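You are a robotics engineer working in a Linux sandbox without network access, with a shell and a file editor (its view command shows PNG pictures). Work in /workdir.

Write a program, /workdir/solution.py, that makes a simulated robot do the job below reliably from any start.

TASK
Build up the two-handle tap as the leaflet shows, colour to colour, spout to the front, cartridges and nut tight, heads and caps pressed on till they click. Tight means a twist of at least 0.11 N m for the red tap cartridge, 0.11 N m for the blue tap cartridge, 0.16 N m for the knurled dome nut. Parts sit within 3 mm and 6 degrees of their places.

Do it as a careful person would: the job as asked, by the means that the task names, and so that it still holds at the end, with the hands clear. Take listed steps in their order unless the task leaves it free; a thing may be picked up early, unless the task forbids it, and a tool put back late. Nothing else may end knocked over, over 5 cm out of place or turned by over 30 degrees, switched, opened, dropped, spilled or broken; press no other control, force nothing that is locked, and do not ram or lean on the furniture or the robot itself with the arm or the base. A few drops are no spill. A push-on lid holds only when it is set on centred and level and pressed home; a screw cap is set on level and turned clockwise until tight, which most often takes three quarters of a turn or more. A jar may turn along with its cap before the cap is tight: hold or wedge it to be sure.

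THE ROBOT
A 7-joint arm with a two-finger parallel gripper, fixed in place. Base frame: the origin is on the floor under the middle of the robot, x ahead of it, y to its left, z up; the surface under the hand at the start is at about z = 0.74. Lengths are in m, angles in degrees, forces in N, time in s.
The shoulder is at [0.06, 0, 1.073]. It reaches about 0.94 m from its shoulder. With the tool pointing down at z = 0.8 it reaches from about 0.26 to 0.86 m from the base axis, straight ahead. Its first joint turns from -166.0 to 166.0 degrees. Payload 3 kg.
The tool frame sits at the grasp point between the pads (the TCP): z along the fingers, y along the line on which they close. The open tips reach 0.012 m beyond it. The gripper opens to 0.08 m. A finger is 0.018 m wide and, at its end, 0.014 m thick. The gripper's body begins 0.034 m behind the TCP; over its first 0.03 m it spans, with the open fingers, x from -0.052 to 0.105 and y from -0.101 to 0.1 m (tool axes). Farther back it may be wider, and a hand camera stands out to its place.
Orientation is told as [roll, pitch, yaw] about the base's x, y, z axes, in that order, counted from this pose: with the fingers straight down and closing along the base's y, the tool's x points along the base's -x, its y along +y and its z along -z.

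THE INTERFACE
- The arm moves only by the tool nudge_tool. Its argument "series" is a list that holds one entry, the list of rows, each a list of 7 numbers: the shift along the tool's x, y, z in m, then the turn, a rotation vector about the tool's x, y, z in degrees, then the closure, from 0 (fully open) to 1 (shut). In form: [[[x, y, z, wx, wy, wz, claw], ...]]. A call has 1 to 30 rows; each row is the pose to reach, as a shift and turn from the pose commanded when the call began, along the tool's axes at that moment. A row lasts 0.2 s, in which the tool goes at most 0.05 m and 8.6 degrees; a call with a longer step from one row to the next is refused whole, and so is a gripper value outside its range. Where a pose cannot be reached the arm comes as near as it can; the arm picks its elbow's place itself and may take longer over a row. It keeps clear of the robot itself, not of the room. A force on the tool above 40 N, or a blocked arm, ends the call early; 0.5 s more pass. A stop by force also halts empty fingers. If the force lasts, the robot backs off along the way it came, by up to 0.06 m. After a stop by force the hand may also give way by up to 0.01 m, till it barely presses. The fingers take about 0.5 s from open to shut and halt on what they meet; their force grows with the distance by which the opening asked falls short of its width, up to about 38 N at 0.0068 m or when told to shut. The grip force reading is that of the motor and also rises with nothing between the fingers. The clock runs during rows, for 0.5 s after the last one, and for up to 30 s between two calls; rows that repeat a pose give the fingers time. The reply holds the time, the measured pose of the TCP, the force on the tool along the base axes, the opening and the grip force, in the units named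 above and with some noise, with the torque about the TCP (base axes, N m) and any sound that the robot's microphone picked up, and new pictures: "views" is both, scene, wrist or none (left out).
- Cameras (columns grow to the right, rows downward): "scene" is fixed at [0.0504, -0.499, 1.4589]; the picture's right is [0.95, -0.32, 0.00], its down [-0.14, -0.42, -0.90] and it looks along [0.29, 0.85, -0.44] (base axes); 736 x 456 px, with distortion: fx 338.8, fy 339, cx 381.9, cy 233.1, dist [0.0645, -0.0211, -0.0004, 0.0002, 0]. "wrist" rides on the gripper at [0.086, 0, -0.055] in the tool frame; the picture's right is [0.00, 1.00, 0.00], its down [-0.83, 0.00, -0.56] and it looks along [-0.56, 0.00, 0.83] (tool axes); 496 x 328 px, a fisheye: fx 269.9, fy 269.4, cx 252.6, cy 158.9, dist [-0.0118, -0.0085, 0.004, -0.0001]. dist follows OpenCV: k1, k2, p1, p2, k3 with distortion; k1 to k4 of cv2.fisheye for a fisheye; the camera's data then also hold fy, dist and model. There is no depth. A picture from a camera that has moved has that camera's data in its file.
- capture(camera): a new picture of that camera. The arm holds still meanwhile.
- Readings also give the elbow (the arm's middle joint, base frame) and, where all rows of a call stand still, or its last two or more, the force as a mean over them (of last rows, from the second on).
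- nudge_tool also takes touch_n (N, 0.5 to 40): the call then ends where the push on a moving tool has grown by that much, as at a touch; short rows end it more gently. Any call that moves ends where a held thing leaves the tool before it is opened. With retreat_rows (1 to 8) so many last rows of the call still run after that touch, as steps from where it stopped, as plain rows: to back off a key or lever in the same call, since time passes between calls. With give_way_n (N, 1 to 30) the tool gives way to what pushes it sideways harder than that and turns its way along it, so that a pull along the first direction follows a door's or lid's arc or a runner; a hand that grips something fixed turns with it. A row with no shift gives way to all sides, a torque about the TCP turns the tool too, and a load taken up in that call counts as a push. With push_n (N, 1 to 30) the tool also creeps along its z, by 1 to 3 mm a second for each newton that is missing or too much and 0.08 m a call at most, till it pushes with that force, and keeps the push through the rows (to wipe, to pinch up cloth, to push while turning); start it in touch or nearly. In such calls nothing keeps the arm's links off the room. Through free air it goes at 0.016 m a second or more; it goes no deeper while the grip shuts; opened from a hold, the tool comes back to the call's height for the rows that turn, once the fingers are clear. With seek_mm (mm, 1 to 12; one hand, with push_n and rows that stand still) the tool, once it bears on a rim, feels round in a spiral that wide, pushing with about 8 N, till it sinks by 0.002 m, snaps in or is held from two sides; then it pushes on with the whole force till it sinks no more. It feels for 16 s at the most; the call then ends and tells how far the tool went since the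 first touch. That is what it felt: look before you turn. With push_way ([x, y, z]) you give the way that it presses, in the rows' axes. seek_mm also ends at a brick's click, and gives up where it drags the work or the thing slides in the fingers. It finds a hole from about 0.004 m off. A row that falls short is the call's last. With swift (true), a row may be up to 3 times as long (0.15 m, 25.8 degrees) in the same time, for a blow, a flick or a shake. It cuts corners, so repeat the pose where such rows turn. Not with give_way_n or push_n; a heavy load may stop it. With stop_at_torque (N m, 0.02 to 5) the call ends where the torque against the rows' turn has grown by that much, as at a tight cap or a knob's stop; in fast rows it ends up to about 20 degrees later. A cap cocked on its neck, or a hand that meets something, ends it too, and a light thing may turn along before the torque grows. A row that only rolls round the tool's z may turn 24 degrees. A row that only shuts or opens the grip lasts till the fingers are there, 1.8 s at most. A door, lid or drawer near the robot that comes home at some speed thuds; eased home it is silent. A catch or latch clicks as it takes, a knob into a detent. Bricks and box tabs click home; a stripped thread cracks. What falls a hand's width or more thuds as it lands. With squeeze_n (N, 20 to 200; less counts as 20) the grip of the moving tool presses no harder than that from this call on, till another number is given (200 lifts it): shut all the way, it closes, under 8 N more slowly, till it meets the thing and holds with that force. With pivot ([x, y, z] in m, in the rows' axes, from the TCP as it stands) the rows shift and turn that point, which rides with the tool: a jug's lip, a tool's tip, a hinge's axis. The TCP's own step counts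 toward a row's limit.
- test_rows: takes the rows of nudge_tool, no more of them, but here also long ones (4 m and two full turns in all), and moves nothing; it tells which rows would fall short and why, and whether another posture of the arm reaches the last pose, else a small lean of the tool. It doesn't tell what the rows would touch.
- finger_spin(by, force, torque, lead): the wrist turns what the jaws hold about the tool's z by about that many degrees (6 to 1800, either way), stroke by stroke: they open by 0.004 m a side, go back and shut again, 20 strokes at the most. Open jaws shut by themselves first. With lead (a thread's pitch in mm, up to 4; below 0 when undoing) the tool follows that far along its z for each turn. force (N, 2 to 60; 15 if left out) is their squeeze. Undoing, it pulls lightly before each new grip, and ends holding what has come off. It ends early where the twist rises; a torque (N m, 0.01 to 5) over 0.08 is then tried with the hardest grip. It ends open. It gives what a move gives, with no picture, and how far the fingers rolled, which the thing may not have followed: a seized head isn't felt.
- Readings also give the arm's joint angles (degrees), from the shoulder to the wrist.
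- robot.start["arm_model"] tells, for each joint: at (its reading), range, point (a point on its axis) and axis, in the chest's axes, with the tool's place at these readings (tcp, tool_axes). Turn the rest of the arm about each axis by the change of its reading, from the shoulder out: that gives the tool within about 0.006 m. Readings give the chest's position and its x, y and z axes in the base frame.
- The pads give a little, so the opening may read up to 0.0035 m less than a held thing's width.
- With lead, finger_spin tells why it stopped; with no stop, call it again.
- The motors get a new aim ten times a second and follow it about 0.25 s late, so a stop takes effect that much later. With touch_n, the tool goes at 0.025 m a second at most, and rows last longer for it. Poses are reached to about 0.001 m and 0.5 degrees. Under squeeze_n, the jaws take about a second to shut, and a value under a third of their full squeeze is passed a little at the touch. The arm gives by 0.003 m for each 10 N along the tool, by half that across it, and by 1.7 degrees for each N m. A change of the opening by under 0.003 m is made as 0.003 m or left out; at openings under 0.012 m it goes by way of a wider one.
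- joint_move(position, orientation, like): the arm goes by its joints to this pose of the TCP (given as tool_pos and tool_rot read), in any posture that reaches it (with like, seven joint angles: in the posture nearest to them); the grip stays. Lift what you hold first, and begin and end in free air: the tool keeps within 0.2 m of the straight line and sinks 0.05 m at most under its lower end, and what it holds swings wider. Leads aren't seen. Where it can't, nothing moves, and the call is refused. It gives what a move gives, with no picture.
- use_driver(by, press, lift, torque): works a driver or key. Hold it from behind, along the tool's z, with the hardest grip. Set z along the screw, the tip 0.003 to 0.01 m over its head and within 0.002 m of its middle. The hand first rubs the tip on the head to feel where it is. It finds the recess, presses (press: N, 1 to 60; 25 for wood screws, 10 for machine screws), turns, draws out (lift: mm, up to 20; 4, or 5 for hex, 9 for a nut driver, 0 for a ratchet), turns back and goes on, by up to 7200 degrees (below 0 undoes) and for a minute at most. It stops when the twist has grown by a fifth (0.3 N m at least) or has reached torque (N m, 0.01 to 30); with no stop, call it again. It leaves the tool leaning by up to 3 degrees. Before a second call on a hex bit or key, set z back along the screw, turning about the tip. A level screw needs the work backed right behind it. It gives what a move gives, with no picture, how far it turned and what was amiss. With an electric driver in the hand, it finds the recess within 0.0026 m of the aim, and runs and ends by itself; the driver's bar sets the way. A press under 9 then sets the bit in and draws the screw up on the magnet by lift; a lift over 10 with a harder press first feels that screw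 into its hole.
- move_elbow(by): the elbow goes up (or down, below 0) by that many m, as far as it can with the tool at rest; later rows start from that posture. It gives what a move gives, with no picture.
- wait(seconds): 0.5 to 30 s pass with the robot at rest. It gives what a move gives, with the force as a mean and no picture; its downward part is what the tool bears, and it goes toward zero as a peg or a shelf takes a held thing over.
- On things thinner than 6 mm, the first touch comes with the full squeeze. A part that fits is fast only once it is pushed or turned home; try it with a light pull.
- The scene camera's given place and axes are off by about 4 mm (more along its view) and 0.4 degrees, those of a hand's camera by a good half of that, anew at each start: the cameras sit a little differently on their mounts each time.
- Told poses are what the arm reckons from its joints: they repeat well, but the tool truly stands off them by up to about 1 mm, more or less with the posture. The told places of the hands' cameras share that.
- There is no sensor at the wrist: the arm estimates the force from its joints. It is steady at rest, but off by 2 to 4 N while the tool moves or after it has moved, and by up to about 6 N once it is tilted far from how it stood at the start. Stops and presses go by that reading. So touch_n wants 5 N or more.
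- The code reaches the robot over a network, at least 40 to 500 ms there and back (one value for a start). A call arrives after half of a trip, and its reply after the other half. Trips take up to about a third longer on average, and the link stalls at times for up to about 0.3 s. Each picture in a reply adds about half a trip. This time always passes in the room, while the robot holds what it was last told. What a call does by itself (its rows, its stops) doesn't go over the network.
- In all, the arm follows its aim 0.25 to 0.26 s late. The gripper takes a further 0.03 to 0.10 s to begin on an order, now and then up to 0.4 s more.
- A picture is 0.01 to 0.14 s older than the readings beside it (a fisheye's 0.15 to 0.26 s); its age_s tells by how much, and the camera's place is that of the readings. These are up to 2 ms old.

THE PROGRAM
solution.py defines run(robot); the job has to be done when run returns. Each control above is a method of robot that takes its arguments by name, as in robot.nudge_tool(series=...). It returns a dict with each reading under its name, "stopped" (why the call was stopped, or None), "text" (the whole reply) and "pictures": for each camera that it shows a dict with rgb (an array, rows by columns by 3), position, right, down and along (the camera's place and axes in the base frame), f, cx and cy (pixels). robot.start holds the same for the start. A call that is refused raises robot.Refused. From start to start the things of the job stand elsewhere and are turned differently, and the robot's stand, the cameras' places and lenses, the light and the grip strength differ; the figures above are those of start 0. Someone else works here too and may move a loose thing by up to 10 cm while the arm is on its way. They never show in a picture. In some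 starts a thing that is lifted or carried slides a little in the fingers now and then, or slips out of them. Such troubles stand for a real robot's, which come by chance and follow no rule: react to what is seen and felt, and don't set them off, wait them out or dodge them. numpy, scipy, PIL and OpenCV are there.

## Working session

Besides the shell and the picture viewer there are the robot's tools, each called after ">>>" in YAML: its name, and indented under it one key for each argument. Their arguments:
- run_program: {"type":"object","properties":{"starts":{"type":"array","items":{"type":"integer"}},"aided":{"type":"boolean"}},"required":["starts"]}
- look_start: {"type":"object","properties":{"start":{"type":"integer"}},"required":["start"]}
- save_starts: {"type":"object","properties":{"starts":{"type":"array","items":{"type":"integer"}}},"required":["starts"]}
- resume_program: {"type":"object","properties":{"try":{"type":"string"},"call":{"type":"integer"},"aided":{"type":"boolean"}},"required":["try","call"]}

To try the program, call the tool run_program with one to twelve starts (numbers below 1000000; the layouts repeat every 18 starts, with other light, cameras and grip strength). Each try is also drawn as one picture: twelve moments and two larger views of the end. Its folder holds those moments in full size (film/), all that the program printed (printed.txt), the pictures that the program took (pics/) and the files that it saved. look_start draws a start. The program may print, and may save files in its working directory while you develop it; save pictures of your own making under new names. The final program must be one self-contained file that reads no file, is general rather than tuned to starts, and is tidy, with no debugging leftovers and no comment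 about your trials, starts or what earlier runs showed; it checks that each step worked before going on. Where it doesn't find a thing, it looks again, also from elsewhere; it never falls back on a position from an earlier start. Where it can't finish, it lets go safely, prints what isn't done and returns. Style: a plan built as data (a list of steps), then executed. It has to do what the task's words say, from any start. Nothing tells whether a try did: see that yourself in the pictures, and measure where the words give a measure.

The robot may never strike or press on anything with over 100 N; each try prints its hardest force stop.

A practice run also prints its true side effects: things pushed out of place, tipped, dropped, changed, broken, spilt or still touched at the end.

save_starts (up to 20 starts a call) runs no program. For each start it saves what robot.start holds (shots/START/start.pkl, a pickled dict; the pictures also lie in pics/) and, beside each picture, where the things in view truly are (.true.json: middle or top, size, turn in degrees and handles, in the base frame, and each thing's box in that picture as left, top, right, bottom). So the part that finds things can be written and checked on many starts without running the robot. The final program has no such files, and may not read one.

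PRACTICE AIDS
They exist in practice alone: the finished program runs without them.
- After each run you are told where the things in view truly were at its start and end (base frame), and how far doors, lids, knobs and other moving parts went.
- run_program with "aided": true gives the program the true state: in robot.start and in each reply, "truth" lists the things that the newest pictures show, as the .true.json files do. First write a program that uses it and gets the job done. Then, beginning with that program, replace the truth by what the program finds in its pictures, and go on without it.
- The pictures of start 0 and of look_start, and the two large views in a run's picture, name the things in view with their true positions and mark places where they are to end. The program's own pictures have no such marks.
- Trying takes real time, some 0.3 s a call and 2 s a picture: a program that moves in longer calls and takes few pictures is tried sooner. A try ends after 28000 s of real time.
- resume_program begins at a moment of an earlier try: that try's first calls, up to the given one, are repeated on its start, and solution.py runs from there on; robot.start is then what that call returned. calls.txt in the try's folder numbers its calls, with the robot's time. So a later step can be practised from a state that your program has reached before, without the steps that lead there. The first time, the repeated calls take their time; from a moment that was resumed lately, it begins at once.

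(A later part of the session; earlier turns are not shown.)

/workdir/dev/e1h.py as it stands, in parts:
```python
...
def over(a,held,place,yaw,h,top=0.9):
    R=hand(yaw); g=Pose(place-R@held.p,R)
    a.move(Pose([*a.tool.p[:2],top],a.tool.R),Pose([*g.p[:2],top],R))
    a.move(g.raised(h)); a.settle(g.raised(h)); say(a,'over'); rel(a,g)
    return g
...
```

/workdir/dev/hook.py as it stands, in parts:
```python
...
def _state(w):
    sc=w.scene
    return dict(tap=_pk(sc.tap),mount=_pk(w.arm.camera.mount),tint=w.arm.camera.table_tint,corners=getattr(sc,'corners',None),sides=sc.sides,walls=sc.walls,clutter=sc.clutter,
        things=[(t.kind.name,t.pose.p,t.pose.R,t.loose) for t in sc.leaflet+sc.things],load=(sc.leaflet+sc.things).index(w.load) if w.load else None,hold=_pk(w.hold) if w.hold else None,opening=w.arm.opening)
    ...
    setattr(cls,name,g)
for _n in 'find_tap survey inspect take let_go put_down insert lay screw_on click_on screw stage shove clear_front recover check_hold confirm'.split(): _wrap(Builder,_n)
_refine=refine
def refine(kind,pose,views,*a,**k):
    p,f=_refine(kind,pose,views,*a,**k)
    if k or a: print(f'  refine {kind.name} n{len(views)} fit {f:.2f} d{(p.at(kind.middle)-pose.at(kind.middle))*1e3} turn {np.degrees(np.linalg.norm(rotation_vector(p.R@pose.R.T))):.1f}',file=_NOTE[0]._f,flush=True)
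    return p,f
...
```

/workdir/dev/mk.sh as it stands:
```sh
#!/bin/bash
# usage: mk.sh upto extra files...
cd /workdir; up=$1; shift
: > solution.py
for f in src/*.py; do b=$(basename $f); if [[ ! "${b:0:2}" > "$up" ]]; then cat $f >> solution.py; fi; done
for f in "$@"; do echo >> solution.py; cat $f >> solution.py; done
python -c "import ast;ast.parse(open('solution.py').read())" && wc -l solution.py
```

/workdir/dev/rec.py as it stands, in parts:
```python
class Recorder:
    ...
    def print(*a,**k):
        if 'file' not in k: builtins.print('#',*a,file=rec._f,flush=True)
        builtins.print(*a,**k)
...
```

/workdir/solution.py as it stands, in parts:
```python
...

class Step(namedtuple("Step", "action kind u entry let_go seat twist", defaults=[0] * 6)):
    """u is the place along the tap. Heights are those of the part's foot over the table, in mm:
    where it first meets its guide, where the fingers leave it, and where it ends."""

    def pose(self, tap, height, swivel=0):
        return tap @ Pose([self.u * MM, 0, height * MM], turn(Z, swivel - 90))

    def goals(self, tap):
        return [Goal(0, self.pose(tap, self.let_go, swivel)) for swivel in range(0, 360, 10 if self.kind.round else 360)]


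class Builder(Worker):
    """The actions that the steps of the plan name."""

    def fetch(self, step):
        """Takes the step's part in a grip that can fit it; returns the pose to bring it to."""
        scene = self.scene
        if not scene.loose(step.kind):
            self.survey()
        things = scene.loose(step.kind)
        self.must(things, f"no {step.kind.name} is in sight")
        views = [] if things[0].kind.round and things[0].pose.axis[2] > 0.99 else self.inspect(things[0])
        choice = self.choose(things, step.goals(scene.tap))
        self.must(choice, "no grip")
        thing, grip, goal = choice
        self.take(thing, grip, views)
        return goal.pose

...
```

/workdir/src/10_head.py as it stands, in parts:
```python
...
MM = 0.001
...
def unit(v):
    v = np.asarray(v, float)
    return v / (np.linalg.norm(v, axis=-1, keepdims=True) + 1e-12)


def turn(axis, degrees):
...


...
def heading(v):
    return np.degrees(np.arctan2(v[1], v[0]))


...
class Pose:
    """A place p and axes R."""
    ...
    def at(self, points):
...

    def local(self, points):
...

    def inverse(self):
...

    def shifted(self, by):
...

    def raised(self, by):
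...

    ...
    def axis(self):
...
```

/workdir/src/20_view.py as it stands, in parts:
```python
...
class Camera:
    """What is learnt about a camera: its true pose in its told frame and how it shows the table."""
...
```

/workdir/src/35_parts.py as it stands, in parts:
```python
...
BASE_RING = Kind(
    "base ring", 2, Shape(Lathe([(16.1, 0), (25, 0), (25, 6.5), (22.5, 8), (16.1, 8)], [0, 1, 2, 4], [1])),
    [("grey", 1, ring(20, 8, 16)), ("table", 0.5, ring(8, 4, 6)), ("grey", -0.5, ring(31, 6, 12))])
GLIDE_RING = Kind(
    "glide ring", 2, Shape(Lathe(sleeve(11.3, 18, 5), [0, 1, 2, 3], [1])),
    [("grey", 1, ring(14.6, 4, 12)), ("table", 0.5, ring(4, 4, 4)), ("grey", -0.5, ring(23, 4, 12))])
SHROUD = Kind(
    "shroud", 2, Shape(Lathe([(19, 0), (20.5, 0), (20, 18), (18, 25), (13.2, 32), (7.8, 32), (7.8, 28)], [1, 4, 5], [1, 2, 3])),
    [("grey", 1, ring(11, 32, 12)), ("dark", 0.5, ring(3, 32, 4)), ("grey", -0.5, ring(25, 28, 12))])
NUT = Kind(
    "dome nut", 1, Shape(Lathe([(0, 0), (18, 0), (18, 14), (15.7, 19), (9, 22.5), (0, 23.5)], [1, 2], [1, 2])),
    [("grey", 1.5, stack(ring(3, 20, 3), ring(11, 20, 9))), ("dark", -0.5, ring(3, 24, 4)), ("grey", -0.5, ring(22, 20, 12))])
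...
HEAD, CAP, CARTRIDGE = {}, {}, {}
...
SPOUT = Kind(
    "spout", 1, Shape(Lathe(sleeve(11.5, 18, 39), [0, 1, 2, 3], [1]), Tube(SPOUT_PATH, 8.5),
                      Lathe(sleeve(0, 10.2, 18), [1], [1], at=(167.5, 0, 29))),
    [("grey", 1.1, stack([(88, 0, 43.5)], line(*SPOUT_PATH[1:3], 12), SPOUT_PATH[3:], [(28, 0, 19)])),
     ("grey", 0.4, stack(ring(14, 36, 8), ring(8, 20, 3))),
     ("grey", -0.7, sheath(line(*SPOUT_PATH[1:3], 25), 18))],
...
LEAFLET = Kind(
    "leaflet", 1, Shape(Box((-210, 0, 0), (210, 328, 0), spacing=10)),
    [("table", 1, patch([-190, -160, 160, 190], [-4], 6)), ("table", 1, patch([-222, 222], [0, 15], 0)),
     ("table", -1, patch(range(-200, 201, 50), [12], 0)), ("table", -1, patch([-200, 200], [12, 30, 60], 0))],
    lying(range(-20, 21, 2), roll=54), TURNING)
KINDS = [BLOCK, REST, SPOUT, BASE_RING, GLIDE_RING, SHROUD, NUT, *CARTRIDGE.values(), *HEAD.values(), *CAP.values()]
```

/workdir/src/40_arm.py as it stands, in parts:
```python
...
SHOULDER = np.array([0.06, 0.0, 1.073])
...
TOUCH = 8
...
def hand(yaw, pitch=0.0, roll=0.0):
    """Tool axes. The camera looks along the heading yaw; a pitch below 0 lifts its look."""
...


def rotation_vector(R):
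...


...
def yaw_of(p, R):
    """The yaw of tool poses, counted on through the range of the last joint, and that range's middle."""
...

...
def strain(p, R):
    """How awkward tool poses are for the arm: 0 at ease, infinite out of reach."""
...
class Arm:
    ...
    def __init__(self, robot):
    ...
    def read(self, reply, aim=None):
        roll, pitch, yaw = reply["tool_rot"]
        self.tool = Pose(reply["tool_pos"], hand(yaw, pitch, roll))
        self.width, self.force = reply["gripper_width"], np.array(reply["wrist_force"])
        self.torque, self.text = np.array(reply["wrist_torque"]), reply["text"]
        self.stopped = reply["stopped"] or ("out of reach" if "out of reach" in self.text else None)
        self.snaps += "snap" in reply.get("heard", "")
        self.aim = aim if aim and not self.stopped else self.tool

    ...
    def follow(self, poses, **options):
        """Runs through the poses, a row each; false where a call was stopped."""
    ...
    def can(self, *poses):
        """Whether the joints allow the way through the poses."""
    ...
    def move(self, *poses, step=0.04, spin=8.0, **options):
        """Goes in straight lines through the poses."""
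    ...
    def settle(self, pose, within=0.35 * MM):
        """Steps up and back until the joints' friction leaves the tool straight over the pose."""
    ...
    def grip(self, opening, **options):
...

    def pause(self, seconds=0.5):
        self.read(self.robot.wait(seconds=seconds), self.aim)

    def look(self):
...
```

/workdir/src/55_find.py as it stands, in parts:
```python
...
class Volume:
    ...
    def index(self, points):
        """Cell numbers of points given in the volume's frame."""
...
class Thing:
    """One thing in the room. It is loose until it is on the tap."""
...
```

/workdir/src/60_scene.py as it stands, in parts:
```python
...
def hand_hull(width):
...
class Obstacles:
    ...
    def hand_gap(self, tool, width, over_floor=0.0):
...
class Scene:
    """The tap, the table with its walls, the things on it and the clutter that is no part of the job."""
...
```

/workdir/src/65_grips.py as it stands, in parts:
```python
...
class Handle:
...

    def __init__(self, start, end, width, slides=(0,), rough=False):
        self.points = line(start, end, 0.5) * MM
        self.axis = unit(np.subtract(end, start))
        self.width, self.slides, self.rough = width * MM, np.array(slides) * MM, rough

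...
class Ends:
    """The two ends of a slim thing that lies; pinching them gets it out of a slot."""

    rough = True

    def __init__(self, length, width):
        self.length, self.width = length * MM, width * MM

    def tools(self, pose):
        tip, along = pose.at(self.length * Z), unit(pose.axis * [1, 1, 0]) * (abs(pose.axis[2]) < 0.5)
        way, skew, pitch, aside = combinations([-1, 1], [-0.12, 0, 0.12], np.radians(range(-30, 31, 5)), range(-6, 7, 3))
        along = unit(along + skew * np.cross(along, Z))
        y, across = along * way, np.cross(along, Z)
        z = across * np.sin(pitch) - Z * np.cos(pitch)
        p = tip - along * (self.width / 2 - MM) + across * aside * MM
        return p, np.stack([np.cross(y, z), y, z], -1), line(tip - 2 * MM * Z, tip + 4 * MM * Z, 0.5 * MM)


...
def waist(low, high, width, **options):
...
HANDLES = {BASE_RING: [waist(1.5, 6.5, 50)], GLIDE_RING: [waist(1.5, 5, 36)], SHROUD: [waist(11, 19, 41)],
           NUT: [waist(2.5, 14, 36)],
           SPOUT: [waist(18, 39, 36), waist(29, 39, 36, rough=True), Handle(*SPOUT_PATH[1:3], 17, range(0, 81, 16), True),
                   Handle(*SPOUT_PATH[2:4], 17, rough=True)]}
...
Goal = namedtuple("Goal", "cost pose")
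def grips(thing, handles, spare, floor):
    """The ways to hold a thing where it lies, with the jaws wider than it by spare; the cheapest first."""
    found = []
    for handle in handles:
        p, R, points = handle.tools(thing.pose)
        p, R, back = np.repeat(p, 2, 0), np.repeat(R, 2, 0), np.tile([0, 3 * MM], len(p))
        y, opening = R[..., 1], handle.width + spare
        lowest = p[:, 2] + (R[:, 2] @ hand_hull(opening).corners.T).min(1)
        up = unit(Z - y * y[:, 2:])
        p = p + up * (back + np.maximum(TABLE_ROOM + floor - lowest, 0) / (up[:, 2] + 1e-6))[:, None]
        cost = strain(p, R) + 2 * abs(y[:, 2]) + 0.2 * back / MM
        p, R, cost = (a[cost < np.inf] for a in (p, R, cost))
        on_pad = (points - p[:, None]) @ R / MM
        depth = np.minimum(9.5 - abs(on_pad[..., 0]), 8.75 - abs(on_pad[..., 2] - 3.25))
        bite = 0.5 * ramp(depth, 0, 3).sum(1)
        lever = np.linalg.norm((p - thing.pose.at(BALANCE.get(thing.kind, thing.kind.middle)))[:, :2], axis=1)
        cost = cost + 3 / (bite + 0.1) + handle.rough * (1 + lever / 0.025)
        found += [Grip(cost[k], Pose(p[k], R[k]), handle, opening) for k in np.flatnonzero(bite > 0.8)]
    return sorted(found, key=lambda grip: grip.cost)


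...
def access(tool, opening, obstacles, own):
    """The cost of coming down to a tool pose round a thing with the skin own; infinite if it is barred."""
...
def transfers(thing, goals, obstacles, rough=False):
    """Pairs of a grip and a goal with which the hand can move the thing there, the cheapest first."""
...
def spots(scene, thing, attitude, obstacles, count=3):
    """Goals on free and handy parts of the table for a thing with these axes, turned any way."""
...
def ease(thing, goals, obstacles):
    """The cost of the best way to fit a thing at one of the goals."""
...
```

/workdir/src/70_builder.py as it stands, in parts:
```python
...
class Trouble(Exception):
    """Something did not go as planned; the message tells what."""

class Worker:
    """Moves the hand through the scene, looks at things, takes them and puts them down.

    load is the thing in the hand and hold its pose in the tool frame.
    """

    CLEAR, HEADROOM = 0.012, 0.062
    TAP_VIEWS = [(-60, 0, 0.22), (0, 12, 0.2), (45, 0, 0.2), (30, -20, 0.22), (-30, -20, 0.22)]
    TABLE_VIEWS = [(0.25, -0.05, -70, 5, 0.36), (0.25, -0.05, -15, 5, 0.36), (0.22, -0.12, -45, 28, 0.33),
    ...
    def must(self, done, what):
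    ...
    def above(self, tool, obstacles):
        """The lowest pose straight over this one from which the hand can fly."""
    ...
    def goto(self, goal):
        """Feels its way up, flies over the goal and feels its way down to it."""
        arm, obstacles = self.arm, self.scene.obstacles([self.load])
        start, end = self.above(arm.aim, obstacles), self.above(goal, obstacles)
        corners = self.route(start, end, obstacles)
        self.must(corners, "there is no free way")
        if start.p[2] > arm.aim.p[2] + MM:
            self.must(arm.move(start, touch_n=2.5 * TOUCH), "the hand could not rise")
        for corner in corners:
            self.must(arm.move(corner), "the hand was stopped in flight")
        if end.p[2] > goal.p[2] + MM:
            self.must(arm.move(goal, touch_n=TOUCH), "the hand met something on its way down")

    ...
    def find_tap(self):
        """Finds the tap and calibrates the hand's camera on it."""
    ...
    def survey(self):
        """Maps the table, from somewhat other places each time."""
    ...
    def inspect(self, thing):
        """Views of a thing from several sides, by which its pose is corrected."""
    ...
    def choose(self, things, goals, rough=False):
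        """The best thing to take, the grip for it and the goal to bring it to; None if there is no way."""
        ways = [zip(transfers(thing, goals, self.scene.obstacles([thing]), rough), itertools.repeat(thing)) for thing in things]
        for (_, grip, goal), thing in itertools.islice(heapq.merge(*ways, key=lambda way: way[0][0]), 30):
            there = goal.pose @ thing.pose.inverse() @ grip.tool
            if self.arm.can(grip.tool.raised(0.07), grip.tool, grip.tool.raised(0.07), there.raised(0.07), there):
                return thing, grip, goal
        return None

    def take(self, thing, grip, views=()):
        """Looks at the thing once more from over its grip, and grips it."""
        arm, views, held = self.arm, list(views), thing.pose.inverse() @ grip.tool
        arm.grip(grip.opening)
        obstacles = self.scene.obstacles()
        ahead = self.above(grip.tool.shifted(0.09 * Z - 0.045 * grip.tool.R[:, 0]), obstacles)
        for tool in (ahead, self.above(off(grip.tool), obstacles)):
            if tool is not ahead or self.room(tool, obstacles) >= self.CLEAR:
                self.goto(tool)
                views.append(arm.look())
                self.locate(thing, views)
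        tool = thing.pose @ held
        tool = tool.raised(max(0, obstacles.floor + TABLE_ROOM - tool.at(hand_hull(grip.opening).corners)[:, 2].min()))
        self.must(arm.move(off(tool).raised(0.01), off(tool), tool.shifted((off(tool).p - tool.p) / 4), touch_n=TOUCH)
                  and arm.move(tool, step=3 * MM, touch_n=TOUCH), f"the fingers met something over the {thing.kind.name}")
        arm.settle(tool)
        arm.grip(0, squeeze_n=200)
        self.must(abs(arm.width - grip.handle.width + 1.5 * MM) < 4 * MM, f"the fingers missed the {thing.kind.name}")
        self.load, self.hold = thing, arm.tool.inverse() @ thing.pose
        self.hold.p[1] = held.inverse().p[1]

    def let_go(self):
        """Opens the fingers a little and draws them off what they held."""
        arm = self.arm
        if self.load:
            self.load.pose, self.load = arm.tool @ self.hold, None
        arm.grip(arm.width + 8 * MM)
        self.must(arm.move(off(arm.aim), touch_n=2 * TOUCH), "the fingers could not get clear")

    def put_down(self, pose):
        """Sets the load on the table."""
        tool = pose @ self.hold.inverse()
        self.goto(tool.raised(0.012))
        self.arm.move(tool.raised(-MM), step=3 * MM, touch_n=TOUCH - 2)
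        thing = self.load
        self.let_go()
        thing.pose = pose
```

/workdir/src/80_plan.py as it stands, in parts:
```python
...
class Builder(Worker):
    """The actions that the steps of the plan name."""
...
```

```bash
cd /workdir; cat > dev/state.py <<'E'
# usage: state.py run call  -> writes dev/_state.py with restore(builder)
import sys,pickle,base64,zlib
run,call=sys.argv[1],int(sys.argv[2])
D=pickle.load(open(f'/workdir/runs/{run}/rec.pkl','rb'))['dump']
e=[d for d in D if d[1]<=call][-1]; print('state from',e[0],e[1],e[3])
open('/workdir/dev/_state.py','w').write('''
def restore(w):
    import pickle,base64,zlib
    d=pickle.loads(zlib.decompress(base64.b64decode(%r)))
    sc=w.scene=Scene(Pose(*d['tap'])); w.arm.camera=Camera(Pose(*d['mount']),d['tint'])
    for k in ('corners','sides','walls','clutter'): setattr(sc,k,d[k])
    K={k.name:k for k in KINDS+[LEAFLET]}; th=[]
    for n,p,R,loose in d['things']:
        th.append(Thing(K[n],Pose(p,R))); th[-1].loose=loose
    sc.leaflet=[t for t in th if t.kind is LEAFLET]; sc.things=[t for t in th if t.kind is not LEAFLET]
    w.load=th[d['load']] if d['load'] is not None else None; w.hold=Pose(*d['hold']) if d['hold'] else None; w.arm.opening=d['opening']; w.surveys=1
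    return w
def say(w,name):
    a=w.arm; foot=((a.tool@w.hold).p if w.load else a.tool.p)
    print(name,'at',w.scene.tap.local(foot)*1e3,'F',a.force,'T',a.torque,'w',a.width,'|',(a.stopped or '')[:150],'snaps',a.snaps)
'''%base64.b64encode(zlib.compress(pickle.dumps(e[4]))).decode())
E
cat > dev/t2.py <<'E'
def run(robot):
    w=restore(Builder(robot)); a=w.arm
    say(w,'start')
    a.follow([a.aim]*5,push_n=10,seek_mm=4); say(w,'seek'); print(a.text.split('\n')[-3:])
    a.pause(); say(w,'pause')
    th=w.load; w.let_go()
    c=w.scene.tap.at([0.09,0,0]); yaw=heading(c-SHOULDER)+25
    z=0.052+0.031
    a.grip(0.03)
    def P(y,z): return Pose(c+Z*z,hand(y))
    a.move(P(yaw+60,z+0.03)); a.move(P(yaw+60,z),touch_n=8)
    for k in range(14):
        a.grip(0,squeeze_n=20); t0=a.torque[2]; w0=a.width
        way=[P(yaw+60-8*i,z) for i in range(1,16)]
        z=max(z-0.0005,0.077)
        a.follow(way,stop_at_torque=0.15); s=a.stopped; t1=a.torque[2]; y1=yaw_of(a.tool.p,a.tool.R)[0]-yaw
        a.pause(); print(k,'w',w0,a.width,'T',t0,t1,a.torque[2],'yaw',round(y1),a.force,(s or '')[:60])
        if s and k>4: break
        a.grip(0.03); a.move(P(yaw+60,z))
    y=yaw_of(a.tool.p,a.tool.R)[0]
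    a.grip(0,squeeze_n=200)
    for i in range(14):
        y-=3; a.follow([P(y,z)]*2); a.pause(); print('more',round(yaw_of(a.tool.p,a.tool.R)[0]-yaw,1),a.torque[2],a.width,a.force,[l for l in a.text.split('\n') if 'heard' in l])
    a.grip(0.03); a.pause(); print('open',a.torque)
E
python dev/state.py 021_start9 158; dev/mk.sh 99 dev/hook.py dev/_state.py dev/t2.py dev/rec.py; tail -4 runs/021_start9/calls.txt
```

```text
state from insert 149 ['blue cartridge@90', '']
1571 solution.py
158 217.8 s nudge_tool
159 219.7 s nudge_tool
160 221.3 s nudge_tool
161 223.2 s nudge_tool
```

>>> resume_program:
  try: "021_start9"
  call: 159

```text
start 9: the program ran to its end; ended at 417 s after 101 calls; force stops 0; side effects: none; picture: runs/022_start9/film.png
truly, at the start (base frame, m): base ring middle [0.115, 0.661, 0.744], turned 121.0 degrees; valve shroud middle [0.104, 0.4, 0.756], turned -104.0 degrees; base ring middle [0.075, 0.508, 0.744], turned -149.0 degrees; valve shroud middle [0.192, 0.478, 0.756], turned -11.0 degrees; glide ring middle [0.414, 0.439, 0.742], turned 171.0 degrees; glide ring middle [0.516, 0.404, 0.742], turned 10.0 degrees; swivel spout middle [0.666, 0.502, 0.794], turned -10.0 degrees; red tap cartridge middle [0.215, 0.571, 0.77], turned 2.0 degrees; red tap head middle [0.356, 0.363, 0.754], turned 15.0 degrees; red index cap middle [0.298, 0.468, 0.747], turned 130.0 degrees; blue tap cartridge middle [0.155, 0.569, 0.77], turned 2.0 degrees; blue tap head middle [0.279, 0.392, 0.754], turned 11.0 degrees; blue index cap middle [0.352, 0.458, 0.747], turned -14.0 degrees; knurled dome nut middle [0.48, 0.464, 0.752], turned -96.0 degrees
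truly, at the end (base frame, m): base ring middle [0.311, 0.575, 0.788], turned -179.0 degrees; valve shroud middle [0.104, 0.4, 0.756], turned -104.0 degrees; base ring middle [0.49, 0.574, 0.788], turned 82.0 degrees; valve shroud middle [0.192, 0.478, 0.756], turned -11.0 degrees; glide ring middle [0.414, 0.439, 0.742], turned 171.0 degrees; glide ring middle [0.516, 0.404, 0.742], turned 10.0 degrees; swivel spout middle [0.666, 0.502, 0.794], turned -10.0 degrees; red tap cartridge middle [0.215, 0.571, 0.77], turned 2.0 degrees; red tap head middle [0.356, 0.363, 0.754], turned 15.0 degrees; red index cap middle [0.298, 0.468, 0.747], turned 130.0 degrees; blue tap cartridge middle [0.49, 0.575, 0.813], turned -44.0 degrees; blue tap head middle [0.279, 0.392, 0.754], turned 11.0 degrees; blue index cap middle [0.352, 0.458, 0.747], turned -14.0 degrees; knurled dome nut middle [0.48, 0.464, 0.752], turned -96.0 degrees; tap leaflet middle [0.393, 0.737, 0.873], turned -1.0 degrees; spout rest middle [0.666, 0.506, 0.763], turned -10.0 degrees
start at [89.99  0.12 55.6 ] F [-1.1  0.4  0.1] T [-0.05 -0.2  -0.01] w 0.0207 | stopped in row 5: the force on the tool changed by as much as was asked; the commanded pose now lies on the row's line, as far along as the tool got snaps 0
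seek at [89.36  0.23 50.6 ] F [-1.3  1.1  2.3] T [ 0.03 -0.3  -0.18] w 0.0195 | stopped in row 5: it sank and bears again, or is held from two sides; the commanded pose is now the measured one snaps 0
['chest position: [-0.0, -0.0001, 1.0732]', 'chest axes: [[1.0, 0.0, 0.0], [0.0, 1.0, 0.0], [0.0, 0.0, 1.0]]', 'stopped in row 5: it sank and bears again, or is held from two sides; the commanded pose is now the measured one']
pause at [89.36  0.23 50.6 ] F [-1.1  1.1  2.1] T [ 0.04 -0.31 -0.2 ] w 0.0195 |  snaps 0
0 w 0.0211 0.0211 T -0.07 -0.04 -0.04 yaw 41 [-0.9 -0.9  1.4] stopped in row 3: the torque grew by the amount asked; the c
1 w 0.0203 0.0203 T 0.05 -0.04 -0.03 yaw -60 [-0.2  1.8  1.7] 
2 w 0.0203 0.0199 T -0.06 0.02 0.01 yaw 32 [0.1 0.  1.1] stopped in row 4: the torque grew by the amount asked; the c
3 w 0.0211 0.0211 T -0.14 -0.01 -0.02 yaw 43 [-1.1  1.3  1.7] stopped in row 3: the torque grew by the amount asked; the c
4 w 0.0211 0.0211 T -0.19 -0.03 -0.03 yaw 56 [-0.9  0.2  2.2] stopped in row 2: the torque grew by the amount asked; the c
5 w 0.0211 0.0211 T -0.02 0.01 0.01 yaw -60 [-2.6 -0.6  2.1] 
6 w 0.0211 0.0211 T -0.03 -0.05 -0.04 yaw -60 [-3.2  2.5  2.4] 
7 w 0.0211 0.0211 T -0.05 0.03 0.03 yaw -60 [-4.8  0.5  1.3] 
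8 w 0.0207 0.0207 T -0.03 -0.12 -0.1 yaw -60 [-4.1 -1.4  1.6] 
9 w 0.0207 0.0207 T -0.04 -0.04 -0.02 yaw -60 [-4.2  0.7  1.2] 
10 w 0.0207 0.0207 T -0.02 0.01 0.02 yaw -61 [-3.9 -0.8  2.8] 
11 w 0.0207 0.0207 T -0.04 -0.09 -0.09 yaw -60 [-3.6  3.2  1.8] 
12 w 0.0207 0.0199 T -0.04 0.09 -0.01 yaw 27 [-0.6  1.2  1.8] stopped in row 6: the torque grew by the amount asked; the c
more 23.9 0.18 0.0195 [-1.9 -2.6  1.8] []
more 20.8 0.2 0.0195 [-2.4 -3.   2. ] []
more 18.1 0.37 0.0195 [-2.8 -2.2  2.3] []
more 15.3 0.33 0.0199 [0.3 1.3 1.3] []
more 12.2 0.3 0.0203 [0.2 0.6 0.9] []
more 9.0 0.32 0.0207 [-0.3  0.   0.7] []
more 5.9 0.11 0.0207 [-0.3 -1.3  0.7] []
more 3.3 0.11 0.0211 [-2.2 -1.9  1.1] []
more -0.3 0.14 0.0211 [0.2 1.3 0.9] []
more -3.4 0.01 0.0211 [-2.6  2.1  1.2] []
more -6.1 0.09 0.0211 [-4.1 -2.   2.2] []
more -9.4 0.0 0.0207 [-0.3  1.3  2.1] []
more -12.3 0.04 0.0207 [-1.4  0.5  2. ] []
more -15.4 0.1 0.0203 [-1.4  0.   2.1] []
open [ 0.12 -0.29  0.1 ]
```

```bash
cd /workdir; python - <<'E'
s=open('src/40_arm.py').read()
s=s.replace('''self.snaps += "snap" in reply.get("heard", "")''','''self.snaps += any(word in str(reply.get("heard")) for word in ("snap", "click"))''')
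s=s.replace('''    def pause(self''','''    def push(self, force, rows=8, **options):
        """Presses straight down."""
        self.follow([self.aim] * rows, push_n=force, push_way=(-self.aim.R[2]).tolist(), **options)
        self.aim = self.tool

    def pause(self''')
open('src/40_arm.py','w').write(s)
s=open('src/65_grips.py').read()
s=s.replace('''    def __init__(self, start, end, width, slides=(0,), rough=False):''','''    def __init__(self, start, end, width, slides=(0,), rough=False, cost=0):''')
s=s.replace("self.width, self.slides, self.rough = width * MM, np.array(slides) * MM, rough","self.width, self.slides, self.rough, self.cost = width * MM, np.array(slides) * MM, rough, cost")
s=s.replace("    rough = True\n","    rough, cost = True, 1\n").replace("waist(29, 39, 36, rough=True)","waist(29, 39, 36, cost=3)")
s=s.replace("cost = cost + 3 / (bite + 0.1) + handle.rough","cost = cost + handle.cost + 3 / (bite + 0.1) + handle.rough")
s+='''

def shoves(thing, obstacles):
    """Ways to push a thing over the table with the shut fingers: (cost, first tool pose, shift)."""
    skin, near, hull = thing.skin, cKDTree(obstacles.points), hand_hull(0.0)
    tight = min(near.query(skin)[0].min(), 3 * MM) - MM
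    for bearing, length in itertools.product(range(0, 360, 5), (0.025, 0.045, 0.07)):
        way = turn(Z, bearing) @ X
        path = np.linspace(0, length, 6)[:, None] * way
        if near.query(skin[::2] + path[:, None])[0].min() < tight:
            continue
        rear, found = skin[np.argmin(skin @ way)], []
        for yaw, pitch, aside in itertools.product((0, 90, 180, 270), (0, -10, 10), range(-9, 10, 3)):
            R = hand(bearing + yaw, pitch)
            tips = hull.corners[:8] @ R.T
            tips = np.concatenate([tips, hull.corners[24:32] @ R.T])
            place = rear - way * (np.max(tips @ way) + 3 * MM) + aside * MM * np.cross(Z, way)
            tool = Pose([*place[:2], obstacles.floor + 1.5 * MM - tips[:, 2].min()], R)
            found.append((float(strain(tool.p, tool.R)) + abs(aside) / 5 + length / 0.02, tool))
        for cost, tool in sorted(found, key=lambda option: option[0]):
            cost += access(tool, 0.0, obstacles, skin)
            if cost < np.inf and all(obstacles.hand_gap(tool.shifted(shift), 0.0) >= 0 for shift in path):
                yield cost + 3 * (1 - abs(thing.pose.axis @ way)), tool, way * length
                break
'''
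open('src/65_grips.py','w').write(s)

s=open('src/70_builder.py').read()
s=s.replace('''        """The best thing to take, the grip for it and the goal to bring it to; None if there is no way."""''','''        """The best way to bring one of the things to one of the goals; its cost is infinite if there is none."""''')
s=s.replace("for (_, grip, goal), thing in","for (cost, grip, goal), thing in").replace("                return thing, grip, goal\n        return None","                return Way(cost, thing, grip, goal)\n        return Way(np.inf, things[0], None, None)")
s=s.replace('''class Worker:''','''Way = namedtuple("Way", "cost thing grip goal")


class Worker:''')
s=s.replace('''        self.hold.p[1] = held.inverse().p[1]
''','''        self.hold.p[1] = held.inverse().p[1]
        self.first_sight = self.sight_load()

    def sight_load(self):
        """The load's pose in the hand as a picture shows it."""
        view, kind = self.arm.look(), self.load.kind
        x, y, z = view.tool.R.T
        changes = [(*3 * MM * x, 0, 0, 0), (*3 * MM * z, 0, 0, 0), (0, 0, 0, *0.05 * y)]
        pose, fits = refine(kind, view.tool @ self.hold, [view], changes, (12, 8, 5, 3, 2, 1.5, 1.5))
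        return view.tool.inverse() @ pose

    def check_hold(self):
        """Makes sure that the load is still in the hand, and allows for how it has slid."""
        self.must(self.arm.width > 0.008, f"the {self.load.kind.name} slipped out")
        slid = self.sight_load() @ self.first_sight.inverse()
        print("  slid", self.load.kind.name, (slid.at(self.hold.p) - self.hold.p) / MM, np.degrees(rotation_vector(slid.R)))
''')
s+='''
    def shove(self, thing, goals):
        """Pushes a thing to where it can be gripped and brought to one of the goals."""
        arm, obstacles = self.arm, self.scene.obstacles([thing])
        for _, tool, shift in sorted(shoves(thing, obstacles), key=lambda shove: shove[0])[:12]:
            if next(transfers(Thing(thing.kind, thing.pose.shifted(shift)), goals, obstacles, True), None) and arm.can(tool):
                arm.grip(0, squeeze_n=20)
                self.goto(tool)
                arm.move(tool.shifted(shift + 3 * MM * unit(shift)), step=4 * MM, touch_n=TOUCH)
                arm.move(arm.aim.shifted(-3 * MM * unit(shift)), touch_n=TOUCH)
                thing.pose = thing.pose.shifted(arm.tool.p - tool.p)
                return
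        raise Trouble(f"the {thing.kind.name} can't be gripped where it lies")
'''
open('src/70_builder.py','w').write(s)
E
cat > src/80_plan.py <<'E'


# ---------------------------------------------------------------- building the tap

class Step(namedtuple("Step", "action kind u entry let_go seat twist", defaults=[0] * 5)):
    """u is the place along the tap. Heights are those of the part's foot over the table, in mm:
    where it first meets its guide, where the fingers leave it, and where it ends."""

    def pose(self, tap, height, swivel=0):
        return tap @ Pose([self.u * MM, 0, height * MM], turn(Z, swivel - 90))

    def goals(self, tap):
        return [Goal(0, self.pose(tap, self.let_go, swivel)) for swivel in range(0, 360, 10 if self.kind.round else 360)]


def stands(thing):
    return thing.kind.round and thing.pose.axis[2] > 0.99


class Builder(Worker):
    """The actions that the steps of the plan name."""

    EASY = 5.5

    def resting_places(self, thing, step, obstacles):
        """Goals on the table for a thing; each also costs what it takes to fit the thing from there."""
        kind, seats, goals = thing.kind, step.goals(self.scene.tap), []
        attitudes = [turn(Y, 11.5) if kind is SPOUT else np.eye(3)] + [thing.pose.R] * int(thing.pose.axis[2] < 0.7)
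        for attitude in attitudes:
            known = {}
            for goal in spots(self.scene, thing, attitude, obstacles, 3 if attitude[2, 2] > 0.7 else 5):
                moved = Thing(kind, goal.pose)
                key = tuple(goal.pose.p.round(3)) if stands(moved) else len(known)
                if key not in known:
                    known[key] = min(ease(moved, seats, obstacles), 30)
                goals.append((Goal(goal.cost + known[key], goal.pose), known[key]))
        return goals

    def stage(self, thing, step, views, cost, also=()):
        """Moves a thing to a place from which it is clearly easier to fit than at this cost, if there is one."""
        places = self.resting_places(thing, step, self.scene.obstacles([thing], also))
        goals = [goal for goal, then in places if then < cost - 1]
        way = self.choose([thing], goals, rough=True)
        if way.grip:
            self.take(thing, way.grip, views)
            self.put_down(way.goal.pose)
        elif cost == np.inf:
            self.shove(thing, goals)
        return way.grip or cost == np.inf

    def fetch(self, step):
        """Takes the step's part in a grip that can fit it; returns the pose to bring it to."""
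        scene = self.scene
        if not scene.loose(step.kind):
            self.survey()
        for _ in range(5):
            things = scene.loose(step.kind)
            self.must(things, f"no {step.kind.name} is in sight")
            things = [thing for thing in things if stands(thing)] or things[:1]
            views = [] if stands(things[0]) else self.inspect(things[0])
            way = self.choose(things, step.goals(scene.tap))
            if way.cost < self.EASY or not self.stage(way.thing, step, views, way.cost):
                self.take(way.thing, way.grip, views)
                return way.goal.pose
        raise Trouble(f"the {step.kind.name} can't be brought to a good place")

    def insert(self, step):
        """Brings the step's part over its place and lowers it, feeling for the way where it meets a rim."""
        arm, pose = self.arm, self.fetch(step)
        lead = (step.entry - step.let_go + 4) * MM
        self.goto(pose.raised(lead + 0.015) @ self.hold.inverse())
        self.check_hold()
        tool = pose @ self.hold.inverse()
        self.must(arm.move(tool.raised(lead), touch_n=TOUCH), f"the {step.kind.name} met something over its place")
        arm.settle(tool.raised(lead))
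        for _ in range(3):
            arm.move(Pose([*arm.aim.p[:2], tool.p[2] - 2 * MM], tool.R), step=3 * MM, touch_n=TOUCH - 2)
            print("  foot", step.kind.name, self.scene.tap.local((arm.tool @ self.hold).p) / MM, arm.force)
            if arm.tool.p[2] < tool.p[2] + 2.5 * MM:
                return
            arm.push(10, seek_mm=4)
            print("  seek", self.scene.tap.local((arm.tool @ self.hold).p) / MM, arm.stopped[:60])
        raise Trouble(f"the {step.kind.name} does not go onto its place")

    def leave(self, step, height):
        """Lets go of the part on the tap; returns it."""
        thing = self.load
        self.let_go()
        thing.pose, thing.loose = step.pose(self.scene.tap, height), False
        return thing

    def confirm(self, thing):
        """Checks in a picture that the thing sits where it should."""
        self.goto(self.above(self.arm.aim, self.scene.obstacles()))
        changes = np.diag([MM, MM, 2 * MM, 0.01, 0.01, 0.05])[:3 if thing.kind.round else 6]
        pose, fits = refine(thing.kind, thing.pose, [self.arm.look()], changes)

    def stance(self, thing, height, opening, arc=0):
        """Tool poses, 7.5 degrees apart, that go clockwise round the axis of a thing on the tap; None if it is barred."""
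        obstacles, point = self.scene.obstacles([thing]), thing.pose.at(height * Z)
        out, options = heading(point - SHOULDER), []
        for pitch, middle in itertools.product(range(0, -25, -4), range(-30, 91, 15)):
            tools = [Pose(point, hand(out + middle + arc / 2 - yaw, pitch)) for yaw in np.arange(0, arc + 1, 7.5)]
            options.append((max(strain(tool.p, tool.R) for tool in tools), tools))
        for cost, tools in sorted(options, key=lambda option: option[0]):
            if cost < np.inf and all(obstacles.hand_gap(tool, opening) > 0 for tool in tools) and self.arm.can(*tools[::4]):
                return tools
        return None

    def press_top(self, thing, force=0):
        """Presses on the thing with the shut fingertips; returns how far it stands over its seat."""
        arm, top = self.arm, thing.kind.ends[1, 2]
        self.must(tools := self.stance(thing, top + 0.012, 0.0), f"the top of the {thing.kind.name} can't be reached")
        tool = tools[0].shifted(-0.012 * (tools[0].axis + Z))
        self.goto(self.above(arm.aim, self.scene.obstacles()))
        arm.grip(0, squeeze_n=20)
        self.goto(tool.raised(0.014))
        arm.move(tool.raised(-3 * MM), step=3 * MM, touch_n=TOUCH - 2)
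        print("  top", thing.kind.name, (arm.tool.p[2] - tool.p[2]) / MM, arm.force, arm.snaps)
        if force:
            arm.push(force, rows=10)
            print("  pressed", thing.kind.name, (arm.tool.p[2] - tool.p[2]) / MM, arm.force, arm.snaps)
        proud = arm.tool.p[2] - tool.p[2]
        self.must(arm.move(tool.raised(0.02), step=0.01), "the hand could not rise")
        return proud

    def lay(self, step):
        self.insert(step)
        self.confirm(self.leave(step, step.seat))

    def click_on(self, step):
        arm, snaps = self.arm, self.arm.snaps
        self.insert(step)
        for force in (15, 22, 30):
            if arm.snaps == snaps:
                arm.push(force)
                print("  push", force, self.scene.tap.local((arm.tool @ self.hold).p) / MM, arm.force, arm.snaps)
        arm.move(arm.aim.raised(MM))
        self.press_top(self.leave(step, step.seat), 28)

    def screw_on(self, step):
        arm = self.arm
        self.insert(step)
        thing = self.leave(step, step.seat)
        handle = HANDLES[step.kind][0]
        opening, height = handle.width + 9 * MM, handle.points[0, 2] + 13 * MM
        tools = self.stance(thing, height, opening, 120)
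        if not tools or tools[0].axis[2] > -0.999:
            tools = self.stance(thing, height, opening, 60)
        self.must(tools, f"the {step.kind.name} can't be reached for turning")
        arc, left = 7.5 * (len(tools) - 1), (step.let_go - step.seat) * MM
        self.goto(self.above(arm.aim, self.scene.obstacles()))
        arm.grip(opening)
        self.goto(tools[0].raised(left))
        for k in range(int(1700 / arc)):
            arm.settle(tools[0].raised(left), 0.6 * MM)
            arm.grip(0, squeeze_n=20)
            left = max(0, left - 1.5 * MM * arc / 360)
            w0, t0 = arm.width, arm.torque[2]
            arm.follow([tool.raised(left) for tool in tools[1:]], stop_at_torque=0.35)
            print("  stroke", k, w0, arm.width, t0, arm.torque[2], arm.force, (arm.stopped or "")[:30], arm.snaps, "crack" in arm.text)
            stuck = arm.stopped and arm.torque[2] > 0.3
            arm.grip(opening)
            arm.move(tools[0].raised(left))
            if stuck or k > 10:
                break
        self.press_top(thing)

    def clear_front(self, step):
        """Moves the loose parts that the mounted spout would hang over."""
        scene = self.scene
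        spout = Thing(SPOUT, step.pose(scene.tap, step.seat))
        for later in PLAN[PLAN.index(step) + 2:]:
            for thing in scene.loose(later.kind):
                seats, others = later.goals(scene.tap), [thing, *scene.loose(SPOUT)]
                cost = min(ease(thing, seats, scene.obstacles(others, [spout])), 30)
                if cost > ease(thing, seats, scene.obstacles(others)) + 1.2:
                    self.stage(thing, later, [], cost, [spout])


RED, BLUE = -90, 90
PLAN = [
    Step("lay", BASE_RING, RED, 59, 44, 44),
    Step("lay", BASE_RING, BLUE, 59, 44, 44),
    Step("screw_on", CARTRIDGE["blue"], BLUE, 59, 51.5, 46, 0.11),
    Step("screw_on", CARTRIDGE["red"], RED, 59, 51.5, 46, 0.11),
    Step("lay", SHROUD, RED, 60, 52, 52),
    Step("lay", SHROUD, BLUE, 60, 52, 52),
    Step("lay", GLIDE_RING, 0, 94, 66, 44),
    Step("clear_front", SPOUT, 0, seat=49),
    Step("lay", SPOUT, 0, 94, 49, 49),
    Step("lay", GLIDE_RING, 0, 94, 89, 89),
    Step("screw_on", NUT, 0, 107, 99, 94, 0.16),
    Step("click_on", HEAD["red"], RED, 100, 96, 86),
    Step("click_on", HEAD["blue"], BLUE, 100, 96, 86),
    Step("click_on", CAP["red"], RED, 114, 111, 107),
    Step("click_on", CAP["blue"], BLUE, 114, 111, 107),
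]


def run(robot):
    builder = Builder(robot)
    builder.find_tap()
    builder.survey()
    for step in PLAN:
        getattr(builder, step.action)(step)
E
cat > dev/tr.sh <<'E'
#!/bin/bash
# usage: tr.sh run from-pattern lines
cd /workdir; sed -n "/$2/,\$p" runs/$1/trace.txt | grep -v "test_rows.*every row\|capture\| wait " | sed 's/nudge_tool series=//; s/ j\[.*\]//; s/; the commanded pose.*//; s/the force on the tool changed by as much as was asked/touch/' | cut -c1-220 | head -${3:-40}
E
chmod +x dev/tr.sh; dev/mk.sh 99 dev/hook.py dev/rec.py
```

```text
1733 solution.py
```

>>> run_program:
  starts: [9]

```text
start 9: the program crashed; ended at 768 s after 481 calls; force stops 0; side effects: tp bush0 is still touched; picture: runs/023_start9/film.png
truly, at the start (base frame, m): base ring middle [0.115, 0.661, 0.744], turned 121.0 degrees; valve shroud middle [0.104, 0.4, 0.756], turned -104.0 degrees; base ring middle [0.075, 0.508, 0.744], turned -149.0 degrees; valve shroud middle [0.192, 0.478, 0.756], turned -11.0 degrees; glide ring middle [0.414, 0.439, 0.742], turned 171.0 degrees; glide ring middle [0.516, 0.404, 0.742], turned 10.0 degrees; swivel spout middle [0.666, 0.502, 0.794], turned -10.0 degrees; red tap cartridge middle [0.215, 0.571, 0.77], turned 2.0 degrees; red tap head middle [0.356, 0.363, 0.754], turned 15.0 degrees; red index cap middle [0.298, 0.468, 0.747], turned 130.0 degrees; blue tap cartridge middle [0.155, 0.569, 0.77], turned 2.0 degrees; blue tap head middle [0.279, 0.392, 0.754], turned 11.0 degrees; blue index cap middle [0.352, 0.458, 0.747], turned -14.0 degrees; knurled dome nut middle [0.48, 0.464, 0.752], turned -96.0 degrees
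truly, at the end (base frame, m): base ring middle [0.311, 0.574, 0.788], turned -179.0 degrees; valve shroud middle [0.49, 0.575, 0.808], turned 166.0 degrees; base ring middle [0.491, 0.575, 0.788], turned 80.0 degrees; valve shroud middle [0.311, 0.575, 0.808], turned 9.0 degrees; glide ring middle [0.414, 0.439, 0.743], turned 171.0 degrees; glide ring middle [0.4, 0.575, 0.786], turned 20.0 degrees; swivel spout middle [0.666, 0.502, 0.794], turned -10.0 degrees; red tap cartridge middle [0.31, 0.575, 0.813], turned 35.0 degrees; red tap head middle [0.356, 0.363, 0.754], turned 15.0 degrees; red index cap middle [0.298, 0.468, 0.747], turned 130.0 degrees; blue tap cartridge middle [0.49, 0.575, 0.813], turned -25.0 degrees; blue tap head middle [0.279, 0.392, 0.754], turned 11.0 degrees; blue index cap middle [0.352, 0.458, 0.747], turned -14.0 degrees; knurled dome nut middle [0.48, 0.464, 0.752], turned -96.0 degrees; spout rest middle [0.666, 0.506, 0.763], turned -10.0 degrees; valve block middle [0.185, 0.57, 0.748], turned 2.0 degrees
.9 ] [-1.8  2.4  5.6]
  stroke 0 0.0211 0.0211 0.0 -0.12 [-0.3  1.1  1.7]  0 False
  stroke 1 0.0211 0.0211 0.01 -0.06 [-1.1  0.9  1.9]  0 False
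  stroke 2 0.0211 0.0211 0.09 -0.18 [-1.3  1.   2.1]  0 False
  stroke 3 0.0211 0.0211 -0.08 0.0 [ 0.9 -0.4  3.6]  0 False
  stroke 4 0.0211 0.0211 0.0 -0.1 [-1.9  1.2  2.1]  0 False
  stroke 5 0.0211 0.0211 -0.07 0.06 [-3.1 -1.6  1.7]  0 False
  stroke 6 0.0211 0.0211 -0.04 -0.03 [-1.2  0.8  5.1]  0 False
  stroke 7 0.0211 0.0211 0.1 -0.08 [-1.6  0.8  1.2]  0 False
  stroke 8 0.0211 0.0211 -0.05 -0.1 [-0.3  0.3  3. ]  0 False
  stroke 9 0.0207 0.0199 -0.03 0.07 [-1.6  0.   1.3] stopped in row 7: the torque g 0 False
  stroke 10 0.0215 0.0211 -0.02 0.16 [-2.9  1.6  3. ]  0 False
  stroke 11 0.0215 0.0195 -0.07 0.08 [-2.4  0.2  2.1] stopped in row 7: the torque g 0 False
  top red cartridge 0.8119480208557128 [-1.8  0.   1.3] 0
  slid shroud [ 1.88 -0.    3.14] [0.   8.67 0.  ]
  foot shroud [-89.72   0.27  51.9 ] [-0.2  0.2  4. ]
  slid shroud [ 1.16 -0.   -0.94] [ 0.    0.39 -0.  ]
  foot shroud [89.69  0.44 51.9 ] [-1.6 -0.8  5.8]
  slid glide ring [ 1.67 -0.   -0.72] [-0.    1.65  0.  ]
  foot glide ring [-0.27  0.11 63.7 ] [-0.8  0.5  2.5]
Traceback (most recent call last):
  File "solution.py", line 1732, in run
    try: _run(rec)
         ~~~~^^^^^
  File "solution.py", line 1660, in run
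    getattr(builder, step.action)(step)
    ~~~~~~~~~~~~~~~~~~~~~~~~~~~~~^^^^^^
  File "solution.py", line 1685, in g
    out=f(self,*a,**k)
  File "solution.py", line 1632, in clear_front
    self.stage(thing, later, [], cost, [spout])
    ~~~~~~~~~~^^^^^^^^^^^^^^^^^^^^^^^^^^^^^^^^^
  File "solution.py", line 1685, in g
    out=f(self,*a,**k)
  File "solution.py", line 1500, in stage
    self.put_down(way.goal.pose)
    ~~~~~~~~~~~~~^^^^^^^^^^^^^^^
  File "solution.py", line 1685, in g
    out=f(self,*a,**k)
  File "solution.py", line 1437, in put_down
    self.goto(tool.raised(0.012))
    ~~~~~~~~~^^^^^^^^^^^^^^^^^^^^
  File "solution.py", line 1315, in goto
    self.must(corners, "there is no free way")
    ~~~~~~~~~^^^^^^^^^^^^^^^^^^^^^^^^^^^^^^^^^
  File "solution.py", line 1278, in must
    raise Trouble(f"{what} ({self.arm.stopped})" if self.arm.stopped else what)
<run_path>.Trouble: there is no free way
```

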